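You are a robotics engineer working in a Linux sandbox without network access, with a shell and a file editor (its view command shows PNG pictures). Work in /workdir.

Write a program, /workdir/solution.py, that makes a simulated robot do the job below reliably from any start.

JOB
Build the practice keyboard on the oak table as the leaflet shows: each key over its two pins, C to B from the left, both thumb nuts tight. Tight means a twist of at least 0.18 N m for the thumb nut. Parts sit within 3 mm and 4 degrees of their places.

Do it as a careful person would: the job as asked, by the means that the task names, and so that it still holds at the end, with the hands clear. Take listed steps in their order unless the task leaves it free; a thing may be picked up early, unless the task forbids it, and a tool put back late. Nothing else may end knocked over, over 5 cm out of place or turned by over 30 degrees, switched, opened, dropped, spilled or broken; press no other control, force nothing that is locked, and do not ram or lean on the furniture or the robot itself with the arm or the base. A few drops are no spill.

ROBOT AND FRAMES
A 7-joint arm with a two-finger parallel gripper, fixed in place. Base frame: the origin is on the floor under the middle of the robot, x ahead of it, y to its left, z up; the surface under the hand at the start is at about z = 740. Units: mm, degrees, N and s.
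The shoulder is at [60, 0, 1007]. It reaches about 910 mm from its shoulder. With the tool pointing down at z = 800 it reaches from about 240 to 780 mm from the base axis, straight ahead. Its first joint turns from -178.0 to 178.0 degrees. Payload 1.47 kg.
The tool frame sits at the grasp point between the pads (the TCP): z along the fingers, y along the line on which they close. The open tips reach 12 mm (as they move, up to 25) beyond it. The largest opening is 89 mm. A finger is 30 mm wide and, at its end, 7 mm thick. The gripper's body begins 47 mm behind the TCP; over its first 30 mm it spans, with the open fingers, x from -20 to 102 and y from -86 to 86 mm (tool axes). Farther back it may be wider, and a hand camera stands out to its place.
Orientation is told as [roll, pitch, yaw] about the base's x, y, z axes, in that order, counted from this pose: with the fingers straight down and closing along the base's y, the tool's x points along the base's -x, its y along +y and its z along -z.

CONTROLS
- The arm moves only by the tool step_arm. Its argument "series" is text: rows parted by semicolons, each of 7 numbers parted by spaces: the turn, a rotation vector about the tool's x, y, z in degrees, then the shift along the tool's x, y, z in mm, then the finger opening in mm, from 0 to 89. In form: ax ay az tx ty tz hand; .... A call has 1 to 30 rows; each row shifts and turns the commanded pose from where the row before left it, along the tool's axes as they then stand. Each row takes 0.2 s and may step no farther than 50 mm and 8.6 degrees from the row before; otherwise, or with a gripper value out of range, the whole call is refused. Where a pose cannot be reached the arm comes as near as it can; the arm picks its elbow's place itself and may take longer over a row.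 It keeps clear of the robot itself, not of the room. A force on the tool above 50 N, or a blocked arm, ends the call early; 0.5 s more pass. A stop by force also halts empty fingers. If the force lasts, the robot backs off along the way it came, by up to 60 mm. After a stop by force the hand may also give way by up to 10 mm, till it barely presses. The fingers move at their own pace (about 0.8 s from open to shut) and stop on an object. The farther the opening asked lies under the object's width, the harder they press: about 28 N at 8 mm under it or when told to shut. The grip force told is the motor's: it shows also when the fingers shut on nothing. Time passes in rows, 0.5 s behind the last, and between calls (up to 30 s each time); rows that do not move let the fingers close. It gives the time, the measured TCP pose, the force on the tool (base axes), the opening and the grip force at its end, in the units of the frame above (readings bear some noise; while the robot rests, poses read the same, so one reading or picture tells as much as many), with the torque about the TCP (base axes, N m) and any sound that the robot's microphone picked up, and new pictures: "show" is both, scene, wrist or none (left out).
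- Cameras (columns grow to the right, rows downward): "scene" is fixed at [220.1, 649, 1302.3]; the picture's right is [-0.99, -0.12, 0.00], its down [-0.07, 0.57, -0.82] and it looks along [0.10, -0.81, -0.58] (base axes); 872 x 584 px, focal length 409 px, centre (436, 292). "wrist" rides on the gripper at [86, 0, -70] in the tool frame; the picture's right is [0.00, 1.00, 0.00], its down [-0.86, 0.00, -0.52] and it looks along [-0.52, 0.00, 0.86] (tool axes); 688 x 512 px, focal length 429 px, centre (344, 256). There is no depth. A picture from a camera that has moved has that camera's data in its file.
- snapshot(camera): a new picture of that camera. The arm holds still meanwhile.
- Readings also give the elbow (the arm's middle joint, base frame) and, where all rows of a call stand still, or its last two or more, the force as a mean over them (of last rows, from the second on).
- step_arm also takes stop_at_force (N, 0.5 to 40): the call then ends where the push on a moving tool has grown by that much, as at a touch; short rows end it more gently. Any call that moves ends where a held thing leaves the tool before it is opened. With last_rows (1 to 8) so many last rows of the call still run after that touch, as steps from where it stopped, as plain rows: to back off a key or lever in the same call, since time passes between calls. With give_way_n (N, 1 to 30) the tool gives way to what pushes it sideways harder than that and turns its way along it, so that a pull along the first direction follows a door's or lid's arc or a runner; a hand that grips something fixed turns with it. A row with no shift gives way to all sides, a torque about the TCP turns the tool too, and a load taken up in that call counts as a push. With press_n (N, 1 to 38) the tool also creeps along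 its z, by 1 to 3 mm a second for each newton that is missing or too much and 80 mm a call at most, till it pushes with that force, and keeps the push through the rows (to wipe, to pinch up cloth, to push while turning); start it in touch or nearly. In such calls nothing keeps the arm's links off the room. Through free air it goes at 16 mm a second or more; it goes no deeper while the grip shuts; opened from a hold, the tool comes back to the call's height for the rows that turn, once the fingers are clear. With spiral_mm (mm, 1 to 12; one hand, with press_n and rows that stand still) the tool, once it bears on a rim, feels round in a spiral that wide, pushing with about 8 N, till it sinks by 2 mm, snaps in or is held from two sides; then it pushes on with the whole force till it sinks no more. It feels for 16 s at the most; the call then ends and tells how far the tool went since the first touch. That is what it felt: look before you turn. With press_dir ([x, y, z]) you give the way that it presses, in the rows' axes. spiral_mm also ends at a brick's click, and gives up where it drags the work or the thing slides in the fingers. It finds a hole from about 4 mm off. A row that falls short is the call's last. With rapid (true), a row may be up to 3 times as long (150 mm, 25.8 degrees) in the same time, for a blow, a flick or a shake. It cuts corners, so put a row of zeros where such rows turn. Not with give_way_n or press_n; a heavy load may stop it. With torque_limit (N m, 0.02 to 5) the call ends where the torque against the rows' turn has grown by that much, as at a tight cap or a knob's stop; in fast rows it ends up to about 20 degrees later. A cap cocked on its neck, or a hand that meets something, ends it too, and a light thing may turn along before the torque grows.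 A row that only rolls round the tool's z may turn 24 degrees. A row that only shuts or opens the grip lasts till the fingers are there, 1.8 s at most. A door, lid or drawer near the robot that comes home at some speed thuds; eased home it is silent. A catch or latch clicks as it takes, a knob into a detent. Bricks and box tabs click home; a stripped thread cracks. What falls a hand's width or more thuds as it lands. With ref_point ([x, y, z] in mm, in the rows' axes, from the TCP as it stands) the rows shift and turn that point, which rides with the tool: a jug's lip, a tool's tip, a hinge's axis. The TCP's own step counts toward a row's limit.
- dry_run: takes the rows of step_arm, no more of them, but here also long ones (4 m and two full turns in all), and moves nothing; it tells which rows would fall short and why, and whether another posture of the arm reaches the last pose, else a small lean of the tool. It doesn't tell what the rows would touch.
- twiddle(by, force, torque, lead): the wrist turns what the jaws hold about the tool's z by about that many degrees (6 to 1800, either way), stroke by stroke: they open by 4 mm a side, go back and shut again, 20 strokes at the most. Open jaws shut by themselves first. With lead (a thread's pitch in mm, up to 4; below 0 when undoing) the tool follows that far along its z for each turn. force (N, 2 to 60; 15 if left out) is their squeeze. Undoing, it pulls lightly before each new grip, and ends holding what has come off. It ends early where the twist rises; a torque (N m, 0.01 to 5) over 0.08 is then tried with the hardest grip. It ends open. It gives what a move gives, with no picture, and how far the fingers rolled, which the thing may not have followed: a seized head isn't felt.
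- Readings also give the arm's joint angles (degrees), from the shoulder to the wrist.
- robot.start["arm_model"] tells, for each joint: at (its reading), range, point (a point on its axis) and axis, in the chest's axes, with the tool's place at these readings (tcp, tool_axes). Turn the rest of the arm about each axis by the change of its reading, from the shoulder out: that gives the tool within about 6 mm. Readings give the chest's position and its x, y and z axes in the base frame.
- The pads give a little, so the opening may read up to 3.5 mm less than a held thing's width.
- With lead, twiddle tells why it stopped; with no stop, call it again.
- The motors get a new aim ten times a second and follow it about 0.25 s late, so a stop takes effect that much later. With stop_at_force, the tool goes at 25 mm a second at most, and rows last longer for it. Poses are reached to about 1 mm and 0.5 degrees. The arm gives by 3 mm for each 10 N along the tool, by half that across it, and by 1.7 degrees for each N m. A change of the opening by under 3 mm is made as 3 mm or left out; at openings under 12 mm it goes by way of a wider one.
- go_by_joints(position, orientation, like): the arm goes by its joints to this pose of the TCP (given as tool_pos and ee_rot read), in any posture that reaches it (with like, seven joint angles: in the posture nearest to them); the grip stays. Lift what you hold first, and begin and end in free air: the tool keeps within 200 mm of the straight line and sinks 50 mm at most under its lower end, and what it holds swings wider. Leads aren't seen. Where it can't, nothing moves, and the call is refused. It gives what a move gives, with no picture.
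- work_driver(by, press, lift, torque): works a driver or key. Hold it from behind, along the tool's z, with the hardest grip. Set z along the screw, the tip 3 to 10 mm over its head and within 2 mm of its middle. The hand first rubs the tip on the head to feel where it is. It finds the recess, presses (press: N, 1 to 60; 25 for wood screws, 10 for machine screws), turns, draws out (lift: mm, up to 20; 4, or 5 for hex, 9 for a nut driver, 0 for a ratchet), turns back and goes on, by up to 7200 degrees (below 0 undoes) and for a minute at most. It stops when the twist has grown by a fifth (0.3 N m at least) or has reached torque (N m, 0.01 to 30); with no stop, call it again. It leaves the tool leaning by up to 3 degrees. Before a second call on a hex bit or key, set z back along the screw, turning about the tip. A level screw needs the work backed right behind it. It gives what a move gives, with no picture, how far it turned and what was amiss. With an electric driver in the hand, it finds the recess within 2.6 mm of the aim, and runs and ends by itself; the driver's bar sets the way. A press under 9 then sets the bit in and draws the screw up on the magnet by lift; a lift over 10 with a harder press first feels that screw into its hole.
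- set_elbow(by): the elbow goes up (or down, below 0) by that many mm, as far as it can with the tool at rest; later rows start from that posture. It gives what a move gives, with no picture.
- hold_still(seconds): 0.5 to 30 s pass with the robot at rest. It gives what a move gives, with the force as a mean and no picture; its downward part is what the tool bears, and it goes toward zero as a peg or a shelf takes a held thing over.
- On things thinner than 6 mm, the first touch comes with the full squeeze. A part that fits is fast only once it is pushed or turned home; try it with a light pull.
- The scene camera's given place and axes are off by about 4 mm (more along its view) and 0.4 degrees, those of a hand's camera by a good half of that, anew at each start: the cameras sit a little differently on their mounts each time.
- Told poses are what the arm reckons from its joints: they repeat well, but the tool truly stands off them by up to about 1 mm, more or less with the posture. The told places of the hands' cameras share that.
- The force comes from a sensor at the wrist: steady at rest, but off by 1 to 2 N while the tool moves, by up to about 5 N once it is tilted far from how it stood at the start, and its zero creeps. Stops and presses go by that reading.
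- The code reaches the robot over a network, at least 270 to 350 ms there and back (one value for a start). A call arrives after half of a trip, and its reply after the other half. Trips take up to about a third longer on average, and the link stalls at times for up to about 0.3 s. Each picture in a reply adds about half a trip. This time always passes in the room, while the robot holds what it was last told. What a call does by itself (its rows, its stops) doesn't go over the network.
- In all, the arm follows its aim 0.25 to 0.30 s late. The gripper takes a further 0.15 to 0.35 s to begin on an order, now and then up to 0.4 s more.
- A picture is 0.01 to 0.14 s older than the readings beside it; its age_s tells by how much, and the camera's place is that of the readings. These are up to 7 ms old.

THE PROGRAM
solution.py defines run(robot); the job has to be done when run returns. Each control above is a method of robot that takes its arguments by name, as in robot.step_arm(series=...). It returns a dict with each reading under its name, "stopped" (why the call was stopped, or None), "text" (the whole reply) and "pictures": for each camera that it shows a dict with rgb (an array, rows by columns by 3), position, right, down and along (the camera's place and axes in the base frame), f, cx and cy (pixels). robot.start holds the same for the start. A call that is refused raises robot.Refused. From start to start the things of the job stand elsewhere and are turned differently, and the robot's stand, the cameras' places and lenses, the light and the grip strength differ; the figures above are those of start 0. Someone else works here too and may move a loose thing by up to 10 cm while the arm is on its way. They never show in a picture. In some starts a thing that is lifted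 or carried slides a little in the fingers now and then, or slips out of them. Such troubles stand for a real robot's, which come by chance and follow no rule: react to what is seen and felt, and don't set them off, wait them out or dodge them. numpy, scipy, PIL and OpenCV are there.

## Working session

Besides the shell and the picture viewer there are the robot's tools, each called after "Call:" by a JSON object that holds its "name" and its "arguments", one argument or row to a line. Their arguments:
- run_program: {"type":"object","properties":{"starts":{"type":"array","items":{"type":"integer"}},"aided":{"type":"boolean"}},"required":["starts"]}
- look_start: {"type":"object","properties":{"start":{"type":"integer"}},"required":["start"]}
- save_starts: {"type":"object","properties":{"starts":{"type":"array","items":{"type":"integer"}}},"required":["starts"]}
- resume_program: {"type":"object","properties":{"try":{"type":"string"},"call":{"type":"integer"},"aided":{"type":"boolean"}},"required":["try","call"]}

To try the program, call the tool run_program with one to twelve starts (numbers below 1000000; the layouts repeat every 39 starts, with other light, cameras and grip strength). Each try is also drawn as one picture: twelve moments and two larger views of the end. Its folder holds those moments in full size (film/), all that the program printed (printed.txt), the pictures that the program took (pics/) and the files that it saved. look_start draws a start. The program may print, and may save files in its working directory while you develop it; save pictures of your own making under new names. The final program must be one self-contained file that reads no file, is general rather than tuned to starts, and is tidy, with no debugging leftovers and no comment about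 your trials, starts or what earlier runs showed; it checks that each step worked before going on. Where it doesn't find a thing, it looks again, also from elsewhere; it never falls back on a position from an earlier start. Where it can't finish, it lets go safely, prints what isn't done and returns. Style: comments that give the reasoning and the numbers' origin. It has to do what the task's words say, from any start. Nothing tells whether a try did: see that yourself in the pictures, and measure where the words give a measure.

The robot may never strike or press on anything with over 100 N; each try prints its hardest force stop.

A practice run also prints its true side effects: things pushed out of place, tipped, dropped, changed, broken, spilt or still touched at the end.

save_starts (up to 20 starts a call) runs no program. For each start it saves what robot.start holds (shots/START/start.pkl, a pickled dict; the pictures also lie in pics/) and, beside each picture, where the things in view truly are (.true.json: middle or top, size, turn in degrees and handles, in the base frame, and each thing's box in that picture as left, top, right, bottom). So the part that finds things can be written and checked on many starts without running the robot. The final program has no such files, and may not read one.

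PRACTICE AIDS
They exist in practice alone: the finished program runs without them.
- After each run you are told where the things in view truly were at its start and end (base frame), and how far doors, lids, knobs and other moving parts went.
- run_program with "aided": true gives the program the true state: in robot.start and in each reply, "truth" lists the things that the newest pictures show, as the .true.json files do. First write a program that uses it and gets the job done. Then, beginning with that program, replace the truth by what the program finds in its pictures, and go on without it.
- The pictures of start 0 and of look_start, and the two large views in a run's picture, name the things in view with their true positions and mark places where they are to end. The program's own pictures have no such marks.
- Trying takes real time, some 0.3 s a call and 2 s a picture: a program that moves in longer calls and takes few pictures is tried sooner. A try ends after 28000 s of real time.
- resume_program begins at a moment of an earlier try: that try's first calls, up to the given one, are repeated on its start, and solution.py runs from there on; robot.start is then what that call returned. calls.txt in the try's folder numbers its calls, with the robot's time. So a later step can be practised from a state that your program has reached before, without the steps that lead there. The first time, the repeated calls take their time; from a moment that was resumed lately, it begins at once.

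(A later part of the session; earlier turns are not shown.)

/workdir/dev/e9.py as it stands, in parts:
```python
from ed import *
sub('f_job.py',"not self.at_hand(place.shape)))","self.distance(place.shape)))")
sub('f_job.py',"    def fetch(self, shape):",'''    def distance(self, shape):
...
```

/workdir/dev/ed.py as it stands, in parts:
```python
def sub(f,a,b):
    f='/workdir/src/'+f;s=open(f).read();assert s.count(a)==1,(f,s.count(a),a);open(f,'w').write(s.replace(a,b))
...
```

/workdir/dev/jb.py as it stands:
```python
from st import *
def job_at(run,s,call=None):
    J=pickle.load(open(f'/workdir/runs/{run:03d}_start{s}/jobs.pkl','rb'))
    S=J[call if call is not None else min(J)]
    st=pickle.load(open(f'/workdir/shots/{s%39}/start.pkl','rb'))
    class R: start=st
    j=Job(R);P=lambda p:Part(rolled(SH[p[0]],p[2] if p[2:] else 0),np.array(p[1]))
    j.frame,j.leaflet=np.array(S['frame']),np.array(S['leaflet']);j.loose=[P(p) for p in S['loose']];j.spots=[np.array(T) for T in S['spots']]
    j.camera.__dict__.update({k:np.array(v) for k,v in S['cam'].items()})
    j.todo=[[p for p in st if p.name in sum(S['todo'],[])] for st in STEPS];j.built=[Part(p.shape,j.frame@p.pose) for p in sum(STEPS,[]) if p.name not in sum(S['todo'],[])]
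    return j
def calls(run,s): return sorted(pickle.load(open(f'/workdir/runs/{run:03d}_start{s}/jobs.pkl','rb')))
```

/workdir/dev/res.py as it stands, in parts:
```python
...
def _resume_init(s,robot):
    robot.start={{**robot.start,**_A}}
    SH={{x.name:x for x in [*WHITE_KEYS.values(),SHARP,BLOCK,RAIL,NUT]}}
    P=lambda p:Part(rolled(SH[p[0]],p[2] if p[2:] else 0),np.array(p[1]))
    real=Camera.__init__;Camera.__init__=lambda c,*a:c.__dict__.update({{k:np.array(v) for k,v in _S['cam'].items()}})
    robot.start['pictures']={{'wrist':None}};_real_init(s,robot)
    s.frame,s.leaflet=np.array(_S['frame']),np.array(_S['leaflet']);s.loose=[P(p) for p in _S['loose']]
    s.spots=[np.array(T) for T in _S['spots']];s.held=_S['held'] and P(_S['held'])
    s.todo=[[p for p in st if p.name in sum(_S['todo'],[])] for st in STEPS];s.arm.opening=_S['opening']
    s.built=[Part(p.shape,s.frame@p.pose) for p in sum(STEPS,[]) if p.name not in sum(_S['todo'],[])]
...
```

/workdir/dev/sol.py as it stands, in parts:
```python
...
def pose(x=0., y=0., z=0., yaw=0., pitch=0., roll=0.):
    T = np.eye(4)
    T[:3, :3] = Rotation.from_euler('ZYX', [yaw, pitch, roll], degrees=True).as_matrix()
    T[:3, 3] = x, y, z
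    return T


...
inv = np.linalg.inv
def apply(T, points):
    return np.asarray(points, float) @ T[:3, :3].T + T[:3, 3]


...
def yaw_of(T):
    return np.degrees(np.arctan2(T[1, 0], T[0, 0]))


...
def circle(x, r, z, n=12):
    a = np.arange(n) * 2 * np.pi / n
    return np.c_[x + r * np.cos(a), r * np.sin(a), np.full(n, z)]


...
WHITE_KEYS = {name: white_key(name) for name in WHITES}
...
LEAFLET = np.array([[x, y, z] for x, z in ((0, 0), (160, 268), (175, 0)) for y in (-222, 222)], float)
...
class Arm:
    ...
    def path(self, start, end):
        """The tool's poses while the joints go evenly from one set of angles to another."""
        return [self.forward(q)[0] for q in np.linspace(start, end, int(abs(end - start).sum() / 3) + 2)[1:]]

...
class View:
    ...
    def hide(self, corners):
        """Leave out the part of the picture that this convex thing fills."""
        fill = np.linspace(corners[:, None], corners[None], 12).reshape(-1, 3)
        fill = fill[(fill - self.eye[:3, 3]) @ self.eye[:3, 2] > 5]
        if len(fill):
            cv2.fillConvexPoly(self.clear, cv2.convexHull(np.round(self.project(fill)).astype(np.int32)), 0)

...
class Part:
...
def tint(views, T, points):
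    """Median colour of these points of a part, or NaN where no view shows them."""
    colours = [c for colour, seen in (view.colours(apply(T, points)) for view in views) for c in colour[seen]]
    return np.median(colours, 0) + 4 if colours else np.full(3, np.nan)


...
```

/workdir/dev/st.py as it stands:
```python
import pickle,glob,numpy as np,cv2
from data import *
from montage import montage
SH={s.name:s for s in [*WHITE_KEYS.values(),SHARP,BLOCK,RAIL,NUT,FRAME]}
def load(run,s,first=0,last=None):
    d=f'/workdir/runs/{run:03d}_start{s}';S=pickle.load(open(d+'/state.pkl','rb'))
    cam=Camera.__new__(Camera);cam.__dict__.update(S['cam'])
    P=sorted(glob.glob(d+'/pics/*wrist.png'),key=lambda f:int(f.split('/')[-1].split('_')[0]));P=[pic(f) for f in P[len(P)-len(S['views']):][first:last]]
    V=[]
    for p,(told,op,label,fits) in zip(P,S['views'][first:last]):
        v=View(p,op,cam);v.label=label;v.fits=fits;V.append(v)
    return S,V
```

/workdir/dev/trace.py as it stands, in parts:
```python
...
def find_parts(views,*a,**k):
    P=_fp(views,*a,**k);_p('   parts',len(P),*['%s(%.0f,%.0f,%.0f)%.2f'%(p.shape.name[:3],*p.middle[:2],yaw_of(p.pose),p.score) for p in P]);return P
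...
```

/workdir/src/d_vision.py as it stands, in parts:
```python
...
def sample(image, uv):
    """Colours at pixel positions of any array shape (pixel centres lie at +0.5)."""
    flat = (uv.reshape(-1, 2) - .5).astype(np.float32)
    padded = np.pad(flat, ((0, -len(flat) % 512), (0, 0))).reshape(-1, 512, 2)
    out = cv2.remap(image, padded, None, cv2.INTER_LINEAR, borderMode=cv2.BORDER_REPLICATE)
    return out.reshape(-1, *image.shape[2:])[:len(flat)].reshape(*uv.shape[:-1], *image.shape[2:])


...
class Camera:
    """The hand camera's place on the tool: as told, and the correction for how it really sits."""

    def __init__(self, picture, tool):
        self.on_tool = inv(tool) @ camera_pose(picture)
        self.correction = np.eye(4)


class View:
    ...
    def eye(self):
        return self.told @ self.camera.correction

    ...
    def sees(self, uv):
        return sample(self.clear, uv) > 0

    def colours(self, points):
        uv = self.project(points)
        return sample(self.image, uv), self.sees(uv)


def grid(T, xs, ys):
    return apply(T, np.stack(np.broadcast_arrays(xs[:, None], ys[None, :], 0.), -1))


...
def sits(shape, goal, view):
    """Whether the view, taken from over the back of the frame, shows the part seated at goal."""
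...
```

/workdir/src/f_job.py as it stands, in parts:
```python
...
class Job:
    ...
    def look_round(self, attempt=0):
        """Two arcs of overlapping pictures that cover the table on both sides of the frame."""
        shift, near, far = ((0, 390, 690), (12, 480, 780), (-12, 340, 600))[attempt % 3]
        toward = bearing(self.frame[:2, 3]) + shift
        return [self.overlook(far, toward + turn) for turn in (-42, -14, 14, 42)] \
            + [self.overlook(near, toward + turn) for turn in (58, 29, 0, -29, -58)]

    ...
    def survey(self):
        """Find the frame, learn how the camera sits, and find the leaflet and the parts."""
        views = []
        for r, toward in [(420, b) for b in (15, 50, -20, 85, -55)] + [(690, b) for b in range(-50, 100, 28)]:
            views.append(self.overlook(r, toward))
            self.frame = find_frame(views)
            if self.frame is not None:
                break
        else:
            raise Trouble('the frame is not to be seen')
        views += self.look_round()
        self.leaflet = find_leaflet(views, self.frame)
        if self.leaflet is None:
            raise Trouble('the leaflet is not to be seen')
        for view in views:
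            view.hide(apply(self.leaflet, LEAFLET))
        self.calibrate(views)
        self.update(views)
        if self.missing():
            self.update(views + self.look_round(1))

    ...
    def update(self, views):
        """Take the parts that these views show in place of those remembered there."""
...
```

View /workdir/view/a.png

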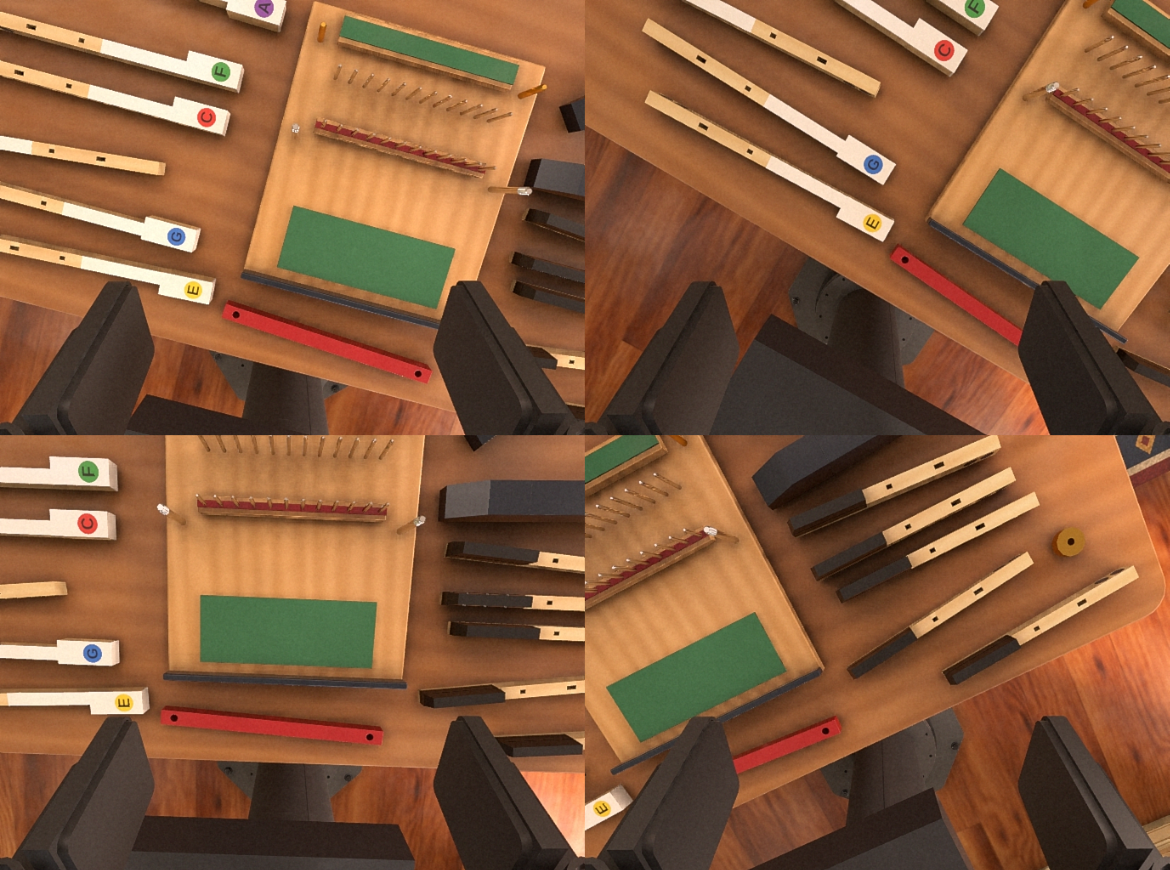

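```bash
cd /workdir/dev; cat > col.py <<'EOF'
import sys,os;sys.path.insert(0,'/workdir/dev')
from jb import *
np.set_printoptions(precision=2,suppress=True,linewidth=200)
seen=set();rows=[]
rc=right_colours
for d in sorted(glob.glob('/workdir/runs/0[123]*_start*'),reverse=True):
    r,s=int(d[-len(d.split('/')[-1]):][:3]),int(d.split('start')[1])
    if s in seen or r not in(16,17,20,36) or not os.path.exists(d+'/jobs.pkl'): continue
    try: j=job_at(r,s)
    except Exception: continue
    S,V=load(r,s,0,11);V=[v for v in V if v.label=='overlook']
    for v in V: v.hide(apply(j.leaflet,LEAFLET))
    seen.add(s)
    P=j.loose
    if s==21: P=P+[Part(WHITE_KEYS[n],pose(x,y,740,90+t)@pose(23.25,0)) for n,x,y,t in(('F',544,308,0),)]
    if s==21:
        import sol;sol.right_colours=lambda *a:True;P=[p for p in find_parts(V,j.frame) if p.score>.7];sol.right_colours=rc
    ra=lambda c:np.array(c)[...,1:]/np.array(c)[...,:1]
    board=tint(V,j.frame,[[x,y,17] for x in(-65,-55,-45,-35) for y in range(-70,71,14)])
    felt=tint(V,j.frame,[[x,y,19] for x in(-125,-110,-95) for y in range(-70,71,14)])
    paper=tint([v for v in load(r,s,0,11)[1] if v.label=='overlook'],j.leaflet,[[4,y,7] for y in range(-200,200,20)])
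    tail=ra([tint(V,p.pose,[[x,0,18] for x in(10,18,26,34)]) for p in P if p.shape.kind in('white','sharp')])
    ivory=ra([tint(V,p.pose,[[x,0,18] for x in(-35,-45,-55,-65,-75,-85)]) for p in P if p.shape.kind=='white'])
    table=ra([tint(V,p.pose,[[x,y,0] for x in(10,18,26,34)]) for p in P if p.shape.kind in('white','sharp') for y in(-18,18)])
    print('%2d'%s,'board',ra(board),'felt',ra(felt),'paper',ra(paper),'ivory',np.median(ivory,0),'tail',tail.min(0),tail.max(0),'table',np.nanmedian(table,0),'| t/b',tail.min(0)/ra(board),'t/p',tail.min(0)/ra(paper))
EOF
python col.py 2>&1 | sed 's/0\././g'
```

```text
 5 board [.8  .53] felt [1.71 1.21] paper [.97 .89] ivory [1.   .99] tail [.89 .64] [.94 .73] table [.72 .48] | t/b [1.12 1.22] t/p [.92 .72]
25 board [.72 .43] felt [1.56 1.02] paper [.91 .78] ivory [.94 .84] tail [.81 .53] [.87 .63] table [.64 .38] | t/b [1.11 1.24] t/p [.89 .67]
23 board [.73 .43] felt [1.53 1.  ] paper [.9  .78] ivory [.99 .89] tail [.8  .53] [.93 .7 ] table [.64 .38] | t/b [1.1  1.21] t/p [.89 .67]
22 board [.83 .58] felt [1.62 1.17] paper [.94 .87] ivory [1. 1.] tail [.89 .66] [1.   .91] table [.69 .46] | t/b [1.08 1.15] t/p [.95 .77]
21 board [.69 .42] felt [1.47 .96] paper [.84 .72] ivory [.94 .83] tail [.77 .51] [.81 .57] table [.61 .37] | t/b [1.11 1.21] t/p [.92 .71]
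20 board [.85 .61] felt [1.54 1.1 ] paper [.94 .88] ivory [1.   1.03] tail [.94 .73] [1.01 .92] table [.67 .42] | t/b [1.11 1.21] t/p [1.   .83]
18 board [.83 .53] felt [1.66 1.13] paper [.97 .85] ivory [1. 1.] tail [.87 .59] [1.   .88] table [.7  .43] | t/b [1.05 1.11] t/p [.9 .7]
16 board [.8  .56] felt [1.69 1.26] paper [.98 .95] ivory [.99 .98] tail [.87 .66] [.97 .84] table [.7  .48] | t/b [1.09 1.17] t/p [.88 .69]
10 board [.78 .49] felt [1.55 1.02] paper [.92 .8 ] ivory [1. 1.] tail [.93 .67] [1.   .85] table [.66 .4 ] | t/b [1.2  1.36] t/p [1.01 .83]
 8 board [.99 .78] felt [1.55 1.11] paper [.99 .96] ivory [1.02 1.03] tail [.96 .77] [1.02 1.04] table [.68 .42] | t/b [.97 .98] t/p [.97 .8 ]
72 board [.95 .69] felt [1.47 .99] paper [.92 .82] ivory [1. 1.] tail [.9  .65] [1. 1.] table [.67 .42] | t/b [.95 .94] t/p [.98 .8 ]
53 board [.84 .55] felt [1.57 1.02] paper [.95 .83] ivory [1.01 .99] tail [.82 .54] [1.01 .87] table [.66 .39] | t/b [.98 .99] t/p [.87 .65]
 2 board [.9  .67] felt [1.89 1.5 ] paper [1.1  1.11] ivory [1.05 1.05] tail [.98 .78] [1.06 1.03] table [.79 .57] | t/b [1.08 1.16] t/p [.89 .7 ]
15 board [.78 .51] felt [1.6  1.09] paper [.91 .81] ivory [.97 .93] tail [.85 .6 ] [.96 .74] table [.68 .43] | t/b [1.1  1.19] t/p [.93 .75]
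75 board [.89 .63] felt [1.61 1.13] paper [.97 .88] ivory [1.01 1.01] tail [.97 .75] [1.   .97] table [.71 .46] | t/b [1.09 1.19] t/p [1.   .85]
 7 board [.88 .62] felt [1.77 1.31] paper [1.06 1.02] ivory [1. 1.] tail [.98 .76] [1.04 .92] table [.75 .5 ] | t/b [1.11 1.22] t/p [.92 .74]
56 board [.83 .59] felt [1.56 1.13] paper [.93 .87] ivory [1.   .98] tail [.94 .76] [.99 .9 ] table [.69 .45] | t/b [1.13 1.3 ] t/p [1.01 .87]
51 board [.83 .56] felt [1.65 1.15] paper [.98 .91] ivory [1. 1.] tail [.9  .65] [1.   .88] table [.7  .45] | t/b [1.08 1.17] t/p [.92 .71]
45 board [.75 .49] felt [1.56 1.09] paper [.91 .82] ivory [.95 .92] tail [.84 .6 ] [.97 .8 ] table [.65 .41] | t/b [1.11 1.21] t/p [.92 .73]
 4 board [.79 .54] felt [1.71 1.28] paper [.98 .94] ivory [.99 .96] tail [.85 .64] [.92 .76] table [.71 .49] | t/b [1.08 1.18] t/p [.87 .68]
 6 board [.92 .69] felt [1.65 1.21] paper [1.   .93] ivory [1.07 1.13] tail [1.02 .83] [1.07 1.01] table [.73 .5 ] | t/b [1.11 1.2 ] t/p [1.02 .89]
36 board [.89 .66] felt [1.58 1.18] paper [.95 .92] ivory [1. 1.] tail [.91 .72] [1.   .95] table [.7  .47] | t/b [1.03 1.09] t/p [.96 .79]
33 board [.84 .62] felt [1.71 1.29] paper [.98 .94] ivory [1. 1.] tail [.93 .74] [1.   .88] table [.73 .52] | t/b [1.11 1.2 ] t/p [.95 .78]
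19 board [.77 .49] felt [1.64 1.16] paper [.95 .87] ivory [1. 1.] tail [.85 .6 ] [.97 .73] table [.69 .45] | t/b [1.11 1.21] t/p [.9  .68]
17 board [.83 .57] felt [1.57 1.12] paper [.95 .91] ivory [1. 1.] tail [.98 .79] [1.   .97] table [.67 .44] | t/b [1.18 1.39] t/p [1.03 .86]
11 board [.82 .58] felt [1.75 1.34] paper [1.   .98] ivory [1. 1.] tail [.97 .75] [1.   .92] table [.73 .51] | t/b [1.19 1.31] t/p [.97 .77]
```

```bash
cd /workdir/dev; cat > /tmp/e.py <<'EOF'
from ed import *
sub('d_vision.py','''    """The hand camera's place on the tool: as told, and the correction for how it really sits."""
''','''    """The hand camera's place on the tool as told, the correction for how it really sits, and its white balance."""
''')
sub('d_vision.py',"""        self.correction = np.eye(4)

""","""        self.correction, self.gain = np.eye(4), np.ones(3, np.float32)

    def balance(self, views, frame):
        \"\"\"Take out the colour cast.  The front felt never glares; in plain light its colours are 1 : 1.65 : 1.17.\"\"\"
        gain = np.array([1, 1.65, 1.17]) / tint(views, frame, grid(pose(z=19), np.arange(-130, -88, 8),
                                                                  np.arange(-70, 71, 10)).reshape(-1, 3))
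        self.gain = (gain / gain.min()).astype(np.float32)

""")
sub('d_vision.py',"        return sample(self.image, uv), self.sees(uv)","        return np.minimum(sample(self.image, uv) * self.camera.gain, 255), self.sees(uv)")
sub('f_job.py',"""        views += self.look_round()
""","""        views += self.look_round()
        self.camera.balance(views, self.frame)
""")
s=open('st.py').read().replace("cam.__dict__.update(S['cam'])","cam.gain=np.ones(3,np.float32);cam.__dict__.update(S['cam'])");open('st.py','w').write(s)
s=open('res.py').read().replace("c.__dict__.update({{k:np.array(v) for k,v in _S['cam'].items()}})","c.__dict__.update({{'gain':np.ones(3,np.float32),**{{k:np.array(v,np.float32 if k=='gain' else float) for k,v in _S['cam'].items()}}}})");open('res.py','w').write(s)
EOF
PYTHONPATH=. python /tmp/e.py; python mk.py trace.py
cat > /tmp/t.py <<'EOF'
import sys;sys.path.insert(0,'/workdir/dev')
from jb import *
j=job_at(36,21);S,V=load(36,21,0,14);V[0].camera.balance(V[:10],j.frame);print(V[0].camera.gain)
for v in V: v.hide(apply(j.leaflet,LEAFLET))
print([(p.shape.name[:3],round(p.score,2)) for p in find_parts(V,j.frame)])
S,V=load(36,13);F=S['frame'];print(len(V),[v.label[:4] for v in V],(inv(F)@S['leaflet'])[:3,3],yaw_of(inv(F)@S['leaflet']),F[:3,3])
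I=[]
for k in (3,4):
    im=V[k].image.astype(np.uint8)[...,::-1].copy()
    for u in V[k].holes: cv2.circle(im,tuple(u.astype(int)),5,(0,255,0),1)
    I.append(im)
for f in sorted(glob.glob('/workdir/runs/036_start45/pics/*wrist.png'),key=lambda f:int(f.split('/')[-1].split('_')[0]))[3:5]: I.append(cv2.imread(f))
cv2.imwrite('/workdir/view/a.png',cv2.resize(np.vstack([np.hstack(I[:2]),np.hstack(I[2:])]),None,fx=.9,fy=.9))
EOF
python /tmp/t.py; tail -8 ../runs/036_start13/trace.txt | sed 's/ F .* w / w /' | cut -c1-200
```

```text
[1.        1.1233047 1.2153257]
[('end', np.float64(1.0)), ('F k', np.float64(0.92)), ('G k', np.float64(0.91)), ('sha', np.float64(0.88)), ('A k', np.float64(0.87)), ('B k', np.float64(0.86)), ('E k', np.float64(0.85)), ('sha', np.float64(0.85)), ('key', np.float64(0.85)), ('sha', np.float64(0.85)), ('C k', np.float64(0.84)), ('end', np.float64(0.83)), ('sha', np.float64(0.82)), ('D k', np.float64(0.74)), ('sha', np.float64(0.7)), ('thu', np.float64(1.0)), ('thu', np.float64(0.96))]
20 ['over', 'over', 'over', 'over', 'over', 'over', 'over', 'over', 'over', 'over', 'over', 'cali', 'cali', 'cali', 'cali', 'over', 'over', 'over', 'over', 'over'] [ 192.48900518 -106.71282847    0.6994784 ] -5.874627256110495 [354.09588681 453.53564202 739.30055564]
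#44 t113  travel<overlook<look_round (-467.08 324.93 290.00 | 82.18 -30.80 -0.30) w 88.7 0.1 q 17 55 125 139 -64 59 44
#45 t114  travel<overlook<look_round (-467.08 325.21 288.70 | 82.18 -30.70 -0.30) w 88.7 0.0 q 17 55 125 139 -64 59 44
#46 snapshot look<overlook<look_round view 19
   !! TROUBLE there is no free way for the hand travel<overlook<look_round
#47 t117  grip<let_go<withdraw (-467.08 325.21 288.80 | 82.18 -30.80 -0.30) w 88.7 0.1 q 17 55 125 139 -64 59 44
#48 t118  rise<let_go<withdraw (-467.08 325.21 288.80 | 82.18 -30.80 -0.30) w 88.7 0.1 q 17 55 125 139 -64 59 44
#49 t120  move<withdraw (-467.37 325.49 369.00 | 82.18 -30.80 -0.20) w 88.7 0.2 q 27 61 132 128 -63 77 44
cpu 33.736651935
```

View /workdir/view/a.png

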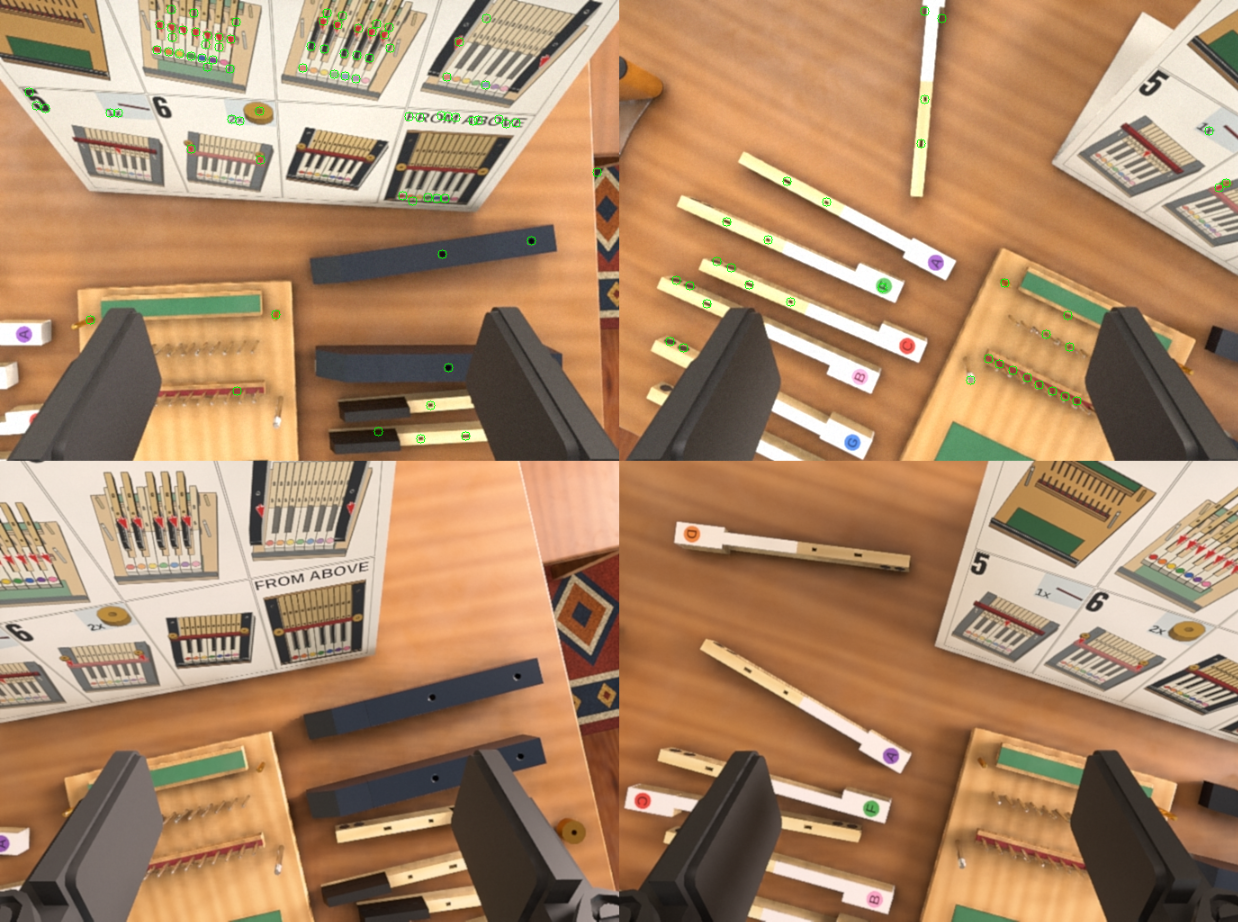

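```bash
cd /workdir; wc -l src/*.py; cat src/a_head.py src/b_things.py
```

```text
   72 src/a_head.py
  114 src/b_things.py
  134 src/c_arm.py
  473 src/d_vision.py
   92 src/e_plan.py
  593 src/f_job.py
 1478 total
"""Builds the practice keyboard in the leaflet's order: white keys, sharps, end blocks, key rail, thumb nuts.

Everything is found with the hand camera.  Each part is looked at just before it is gripped, measured again
in the fingers, lowered over its pins by feel, and looked at once more where it sits.

Units are mm, degrees and N.  A pose is a 4x4 matrix.  The frame and every part have their own axes: x toward
the back of the keyboard, y to the player's left, z up.  A part's origin is the foot of its main hole; the
frame's is on the table, under the middle of the row of balance pins.
"""
from collections import Counter, namedtuple
from contextlib import suppress
from functools import cache, cached_property
from itertools import product

import cv2
import numpy as np
from scipy.spatial.transform import Rotation


class Trouble(Exception):
    """A step did not work out."""


# ---------------------------------------------------------------- poses

def pose(x=0., y=0., z=0., yaw=0., pitch=0., roll=0.):
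    T = np.eye(4)
    T[:3, :3] = Rotation.from_euler('ZYX', [yaw, pitch, roll], degrees=True).as_matrix()
    T[:3, 3] = x, y, z
    return T


def twist(shift, turn):
    """The pose made of a shift and a rotation vector."""
    T = np.eye(4)
    T[:3, :3] = cv2.Rodrigues(np.radians(np.array(turn, float)))[0]
    T[:3, 3] = shift
    return T


def hand_pose(x, y, z, yaw, lean=0., side=0.):
    """Fingers down, camera toward yaw; lean swings the fingers toward the camera's side."""
    return pose(x, y, z, yaw, -lean, side) @ np.diag([1., -1, -1, 1])


inv = np.linalg.inv


def apply(T, points):
    return np.asarray(points, float) @ T[:3, :3].T + T[:3, 3]


def turn_of(T):
    return Rotation.from_matrix(T[:3, :3]).as_rotvec(degrees=True)


def yaw_of(T):
    return np.degrees(np.arctan2(T[1, 0], T[0, 0]))


def wrap(angle):
    return (angle + 180) % 360 - 180


def raised(T, by):
    return pose(z=by) @ T


def box(x0, x1, y0, y1, z0, z1):
    return np.array([[x, y, z] for x in (x0, x1) for y in (y0, y1) for z in (z0, z1)], float)


# ---------------------------------------------------------------- the things
# All sizes were triangulated from hand-camera pictures of the kit.

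TABLE = 740.
# Heights over the table: where the keys, blocks, rail and nuts come to rest, and the tops of pins and studs.
KEY_SEAT, BLOCK_SEAT, RAIL_SEAT, NUT_SEAT = 29., 17., 49., 63.
KEY_TOP, PIN_TOP, STUD_TOP = 47., 56.2, 74.7
STUD_X, STUD_Y = -14., 98.

# An octave is 164 wide.  As on a piano, C to E share their 3/7 of it among five tails, F to B the rest among seven.
HEAD_PITCH = 164 / 7
SLOTS = ([82 - (k + .5) * 3 * HEAD_PITCH / 5 for k in range(5)]
         + [82 - 3 * HEAD_PITCH - (k + .5) * 4 * HEAD_PITCH / 7 for k in range(7)])
# Each white key: its slot and the hue of its dot.
WHITES = {'C': (0, 3), 'D': (2, 28), 'E': (4, 52), 'F': (5, 120), 'G': (7, 215), 'A': (9, 280), 'B': (11, 338)}

RED, GREEN, BLUE, GREY = np.array([[1., 0, 0], [0, 1, 0], [0, 0, 1], [.4, .4, .2]])
ANY = np.zeros(3)


def oblong(x, length, width, z):
    return np.array([[x + a * length / 2, b * width / 2, z] for a, b in ((-1, -1), (1, -1), (1, 1), (-1, 1))])


def circle(x, r, z, n=12):
    a = np.arange(n) * 2 * np.pi / n
    return np.c_[x + r * np.cos(a), r * np.sin(a), np.full(n, z)]


def on_sides(profile):
    """The same patch on both sides of a key's tail, from its outline in x and height."""
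    return [(np.c_[profile[:, 0], np.full(len(profile), y), profile[:, 1]], -GREY) for y in (-6.2, 6.2)]


class Shape:
    """What a thing looks like: convex solids, and flat marks on its faces.  The marks that face up are its patches.

    Each comes with a tone, the mix of colours that is stronger inside its outline than outside (ANY: unknown).
    """

    def __init__(self, name, kind, solids, marks=(), holes=()):
        self.name, self.kind, self.solids, self.marks, self.holes = name, kind, solids, marks, holes
        self.upright, self.quarters, self.turn = self, 0, np.eye(4)
        self.corners, body = np.vstack([points for points, _ in solids]), solids[0][0]
        (self.front, _, _), (self.back, _, self.height) = self.corners.min(0), self.corners.max(0)
        self.width, self.middle = np.ptp(body[:, 1]), np.array([(self.front + self.back) / 2, 0, self.height / 2])
        self.top = body[:, 2].max()
        self.patches = [mark for mark in marks if mark[0][:, 2].min() > self.top - 1]
        # Lying on a head that stands proud, it sinks about the head's rear edge till its back end is on the table.
        edge, proud = solids[-1][0][:, 0].max(), body[:, 2].min() - self.corners[:, 2].min()
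        self.rest = pose(edge, pitch=np.degrees(np.arctan2(proud, self.back - edge))) @ pose(-edge)


@cache
def rolled(shape, quarters):
    """The shape as it lies after rolling over to its right by so many quarter turns."""
    if not quarters:
        return shape
    turn = pose(roll=90 * quarters)
    across = apply(turn, shape.solids[0][0])[:, 1]
    T = pose(0, -(across.min() + across.max()) / 2, -apply(turn, shape.corners)[:, 2].min()) @ turn
    fallen = Shape(shape.name, shape.kind, *([(apply(T, points), tone) for points, tone in pieces]
                                             for pieces in (shape.solids, shape.marks)))
    fallen.upright, fallen.quarters, fallen.turn = shape, quarters, T
    return fallen


# Two slots go through each key, and two lead weights show on its sides.
KEY_MARKS = [(oblong(x, length, 3.7, z), -GREY) for z in (0, 18) for x, length in ((0, 5), (47, 8.6))] \
    + [mark for x in (76.5, 92.5) for mark in on_sides(circle(x, 6.2, 0) + [0, 9, 0])]


def white_key(name):
    shift = 82 - (list(WHITES).index(name) + .5) * HEAD_PITCH - SLOTS[WHITES[name][0]]
    solids = [(box(-100, 102, -6.2, 6.2, 0, 18), ANY), (box(-148.5, -98, shift - 11.25, shift + 11.25, 0, 18), ANY)]
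    shape = Shape(name + ' key', 'white', solids, KEY_MARKS, (0, 47))
    shape.hue, shape.dot = WHITES[name][1], circle(-131, 7, 18) + [0, shift, 0]
    return shape


WHITE_KEYS = {name: white_key(name) for name in WHITES}
SHARP = Shape('sharp', 'sharp',
              [(box(-26, 102, -6.2, 6.2, 0, 18), ANY),
               (np.vstack([box(-96, -24, -6.2, 6.2, 0, 18), box(-90.5, -24, -5, 5, 18, 30)]), ANY)],
              KEY_MARKS + on_sides(oblong(-60, 72, 24, 0) + [0, 18, 0]), (0, 47))
BLOCK = Shape('end block', 'block',
              [(np.vstack([box(-104, 115.5, -14, 14, 0, 32), box(-134.5, -104, -14, 14, 0, 14.5)]), ANY)],
              [(circle(x, 3.75, z), -GREY) for z in (0, 32) for x in (0, 91)], (0, 91))
RAIL = Shape('key rail', 'rail', [(box(-111, 111, -7.5, 7.5, 0, 14), ANY)],
             [(circle(x, 3.75, 14), -RED) for x in (-98, 98)], (-98, 98))
# A nut's side has the table's colour, so only its top is looked for.
NUT = Shape('thumb nut', 'nut', [(circle(0, 12.9, 14, 24), ANY)], [(circle(0, 3.2, 14), -RED)], (0,))
# The frame is known by its three felts.  BOARD and PINS enclose it.
FRAME = Shape('frame', 'frame',
              [(box(-141, -78.3, -82, 82, 17, 19), -RED), (box(80, 98, -82, 82, 27.7, 29), -RED),
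               (box(-3, 3, -82, 82, 27.6, 29), -GREEN)])
BOARD = Shape('board', 'frame', [(box(-157, 109, -113, 113, 0, 30), ANY)])
PINS = Shape('pins', 'frame', [(box(x - 3, x + 3, -80, 80, 0, PIN_TOP), ANY) for x in (0, 47)]
             + [(box(x - 5, x + 5, y - 5, y + 5, 0, STUD_TOP), ANY) for x in (STUD_X, 77) for y in (-STUD_Y, STUD_Y)])
# The room given to a part that stands on end.
POLE = Shape('pole', 'pole', [(box(-40, 40, -40, 40, 0, 280), ANY)])
# The leaflet leans back on a stand; its origin is the middle of its lower edge.
LEAFLET = np.array([[x, y, z] for x, z in ((0, 0), (160, 268), (175, 0)) for y in (-222, 222)], float)

SIDES = {'left': STUD_Y, 'right': -STUD_Y}
Place = namedtuple('Place', 'name shape pose')
# The leaflet's steps 2 to 6; its step 1 is the frame, which lies ready.
STEPS = [[Place(name + ' key', WHITE_KEYS[name], pose(0, SLOTS[slot], KEY_SEAT)) for name, (slot, _) in WHITES.items()],
         [Place(name + ' sharp', SHARP, pose(0, SLOTS[WHITES[name][0] + 1], KEY_SEAT)) for name in 'CDFGA'],
         [Place(side + ' end block', BLOCK, pose(STUD_X, y, BLOCK_SEAT)) for side, y in SIDES.items()],
         [Place('key rail', RAIL, pose(STUD_X, 0, RAIL_SEAT, 90))],
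         [Place(side + ' thumb nut', NUT, pose(STUD_X, y, NUT_SEAT)) for side, y in SIDES.items()]]
```

```bash
cd /workdir; cat src/c_arm.py
```

```text
# ---------------------------------------------------------------- the arm

SHOULDER = np.array([60., 0.])
LEVEL = np.diag([-1., 1, -1])   # the tool's axes at roll = pitch = yaw = 0


def bearing(p):
    return np.degrees(np.arctan2(p[1] - SHOULDER[1], p[0] - SHOULDER[0]))


def radius(p):
    return np.hypot(p[0] - SHOULDER[0], p[1] - SHOULDER[1])


def polar(r, angle):
    return SHOULDER + r * np.array([np.cos(np.radians(angle)), np.sin(np.radians(angle))])


def tip_length(opening):
    """How far the fingertips reach beyond the TCP (felt against the table at these openings)."""
    return np.interp(opening, [0, 13, 28, 50, 70, 89], [24.7, 25.8, 25.4, 23.5, 19.5, 12.4])


class Arm:
    def __init__(self, robot):
        self.robot = robot
        start, model = robot.start, robot.start['arm_model']
        axes, origin = np.array(start['chest axes']).T, np.array(start['chest position'])
        self.zero, self.limits = np.array(model['at']), np.array(model['range'])
        self.pivots = np.array(model['point']) @ axes.T + origin
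        self.hinges = np.array(model['axis']) @ axes.T
        self.hinges /= np.linalg.norm(self.hinges, axis=1)[:, None]
        self.home = twist(axes @ model['tcp'] + origin, (0, 0, 0))
        self.home[:3, :3] = axes @ np.array(model['tool_axes']).T
        self.opening, self.aim = 89., self.home
        self.note(start)
        self.aim = self.at

    def note(self, reading):
        """Take in a reply.  Returns why the arm stopped early, or None."""
        self.width, self.angles = reading['width'], np.array(reading['joint angles'])
        self.at = pose(*reading['tool_pos'], *reading['ee_rot'][::-1])
        self.at[:3, :3] = self.at[:3, :3] @ LEVEL
        # Rows are relative, so the commanded pose is only reckoned.  The arm follows it in steps of about 1 mm
        # and 0.5 degrees; whatever the measured pose differs by beyond half a step corrects the reckoning.
        shift, turn = (self.at - self.aim)[:3, 3], turn_of(self.at @ inv(self.aim))
        aim = twist((0, 0, 0), np.clip(-turn, -.3, .3)) @ self.at
        aim[:3, 3] = self.at[:3, 3] - np.clip(.8 * shift, -.5, .5)
        self.aim = aim
        return reading['stopped']

    def forward(self, q):
        """The tool's pose at these joint angles, and its Jacobian (a radian counts as 300 mm)."""
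        T, hinges, pivots = np.eye(4), [], []
        for hinge, pivot, angle in zip(self.hinges, self.pivots, q - self.zero):
            hinges.append(T[:3, :3] @ hinge)
            pivots.append(apply(T, pivot))
            joint = twist((0, 0, 0), hinge * angle)
            joint[:3, 3] = pivot - joint[:3, :3] @ pivot
            T = T @ joint
        T, hinges = T @ self.home, np.array(hinges)
        return T, np.vstack([np.cross(hinges, T[:3, 3] - pivots).T, 300 * hinges.T])

    def joints(self, T):
        """Joint angles for T with the elbow up and a margin to every limit, or None."""
        if np.linalg.norm(apply(T, [0, 0, -270]) - self.pivots[1]) > 725:   # the arm's length up to there
            return None
        toward = bearing(T[:2, 3])
        q = np.array([toward, 15, 0, 110, 0, 50, wrap(toward - np.degrees(np.arctan2(T[0, 1], -T[1, 1])))])
        moving = [0, 1, 3, 4, 5, 6]
        for _ in range(30):
            here, J = self.forward(q)
            miss = np.r_[T[:3, 3] - here[:3, 3], 300 * np.radians(turn_of(T @ inv(here)))]
            if np.linalg.norm(miss) < .1:
                q[6] = wrap(q[6])
                # Below 38 degrees of elbow bend the arm is stretched out.
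                inside = np.all((q > self.limits[:, 0] + .5) & (q < self.limits[:, 1] - .5)) and q[3] > 38
                return q if inside else None
            J = J[:, moving]
            step = np.degrees(np.linalg.solve(J.T @ J + 25 * np.eye(6), J.T @ miss))
            q[moving] += step * min(1, 20 / abs(step).max())
        return None

    def order(self, control, **arguments):
        """Use one of the robot's controls.  Returns why the arm stopped early, or None."""
        try:
            return self.note(getattr(self.robot, control)(**arguments))
        except self.robot.Refused as refusal:
            self.aim = self.at
            raise Trouble(refusal) from None

    def path(self, start, end):
        """The tool's poses while the joints go evenly from one set of angles to another."""
        return [self.forward(q)[0] for q in np.linspace(start, end, int(abs(end - start).sum() / 3) + 2)[1:]]

    def swing(self, T, angles):
        """Go by the joints.  Unlike rows, this keeps the elbow up and brings the wrist back from its stops."""
        self.aim = T
        orientation = Rotation.from_matrix(T[:3, :3] @ LEVEL).as_euler('xyz', degrees=True)
        try:
            return self.order('go_by_joints', position=T[:3, 3].tolist(), orientation=orientation.tolist(),
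                              like=angles.tolist())
        except Trouble:   # the elbow would come near the stand's mast; with rows the arm steers it round
            return self.through(self.path(self.angles, angles) + [T])

    def through(self, poses, opening=None, **options):
        """One row for each pose."""
        if opening is not None:
            self.opening = float(opening)
        for first in range(0, len(poses), 30):
            rows = []
            for T in poses[first:first + 30]:
                step, self.aim = inv(self.aim) @ T, T
                rows.append(' '.join('%.3f' % n for n in (*turn_of(step), *step[:3, 3], self.opening)))
            stopped = self.order('step_arm', series='; '.join(rows), **options)
            if stopped or np.linalg.norm((self.at - T)[:3, 3]) > 12:
                return stopped or 'the arm has fallen short'
        return None

    def line(self, goal, step=30., opening=None, **options):
        shift, turn = goal[:3, 3] - self.aim[:3, 3], turn_of(inv(self.aim) @ goal)
        n = int(max(1, np.ceil(np.linalg.norm(shift) / step), np.ceil(np.linalg.norm(turn) / 7)))
        poses = [twist(shift * k / n, (0, 0, 0)) @ self.aim @ twist((0, 0, 0), turn * k / n)
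                 for k in range(1, n + 1)]
        return self.through(poses, opening, **options)

    def grip(self, opening):
        return self.through([self.aim] * 3, opening)

    def spiral(self):
        """Feel round for the hole, and go down it as far as 3 N will take the part."""
        return self.through([self.aim] * 2, press_n=3, spiral_mm=3)
```

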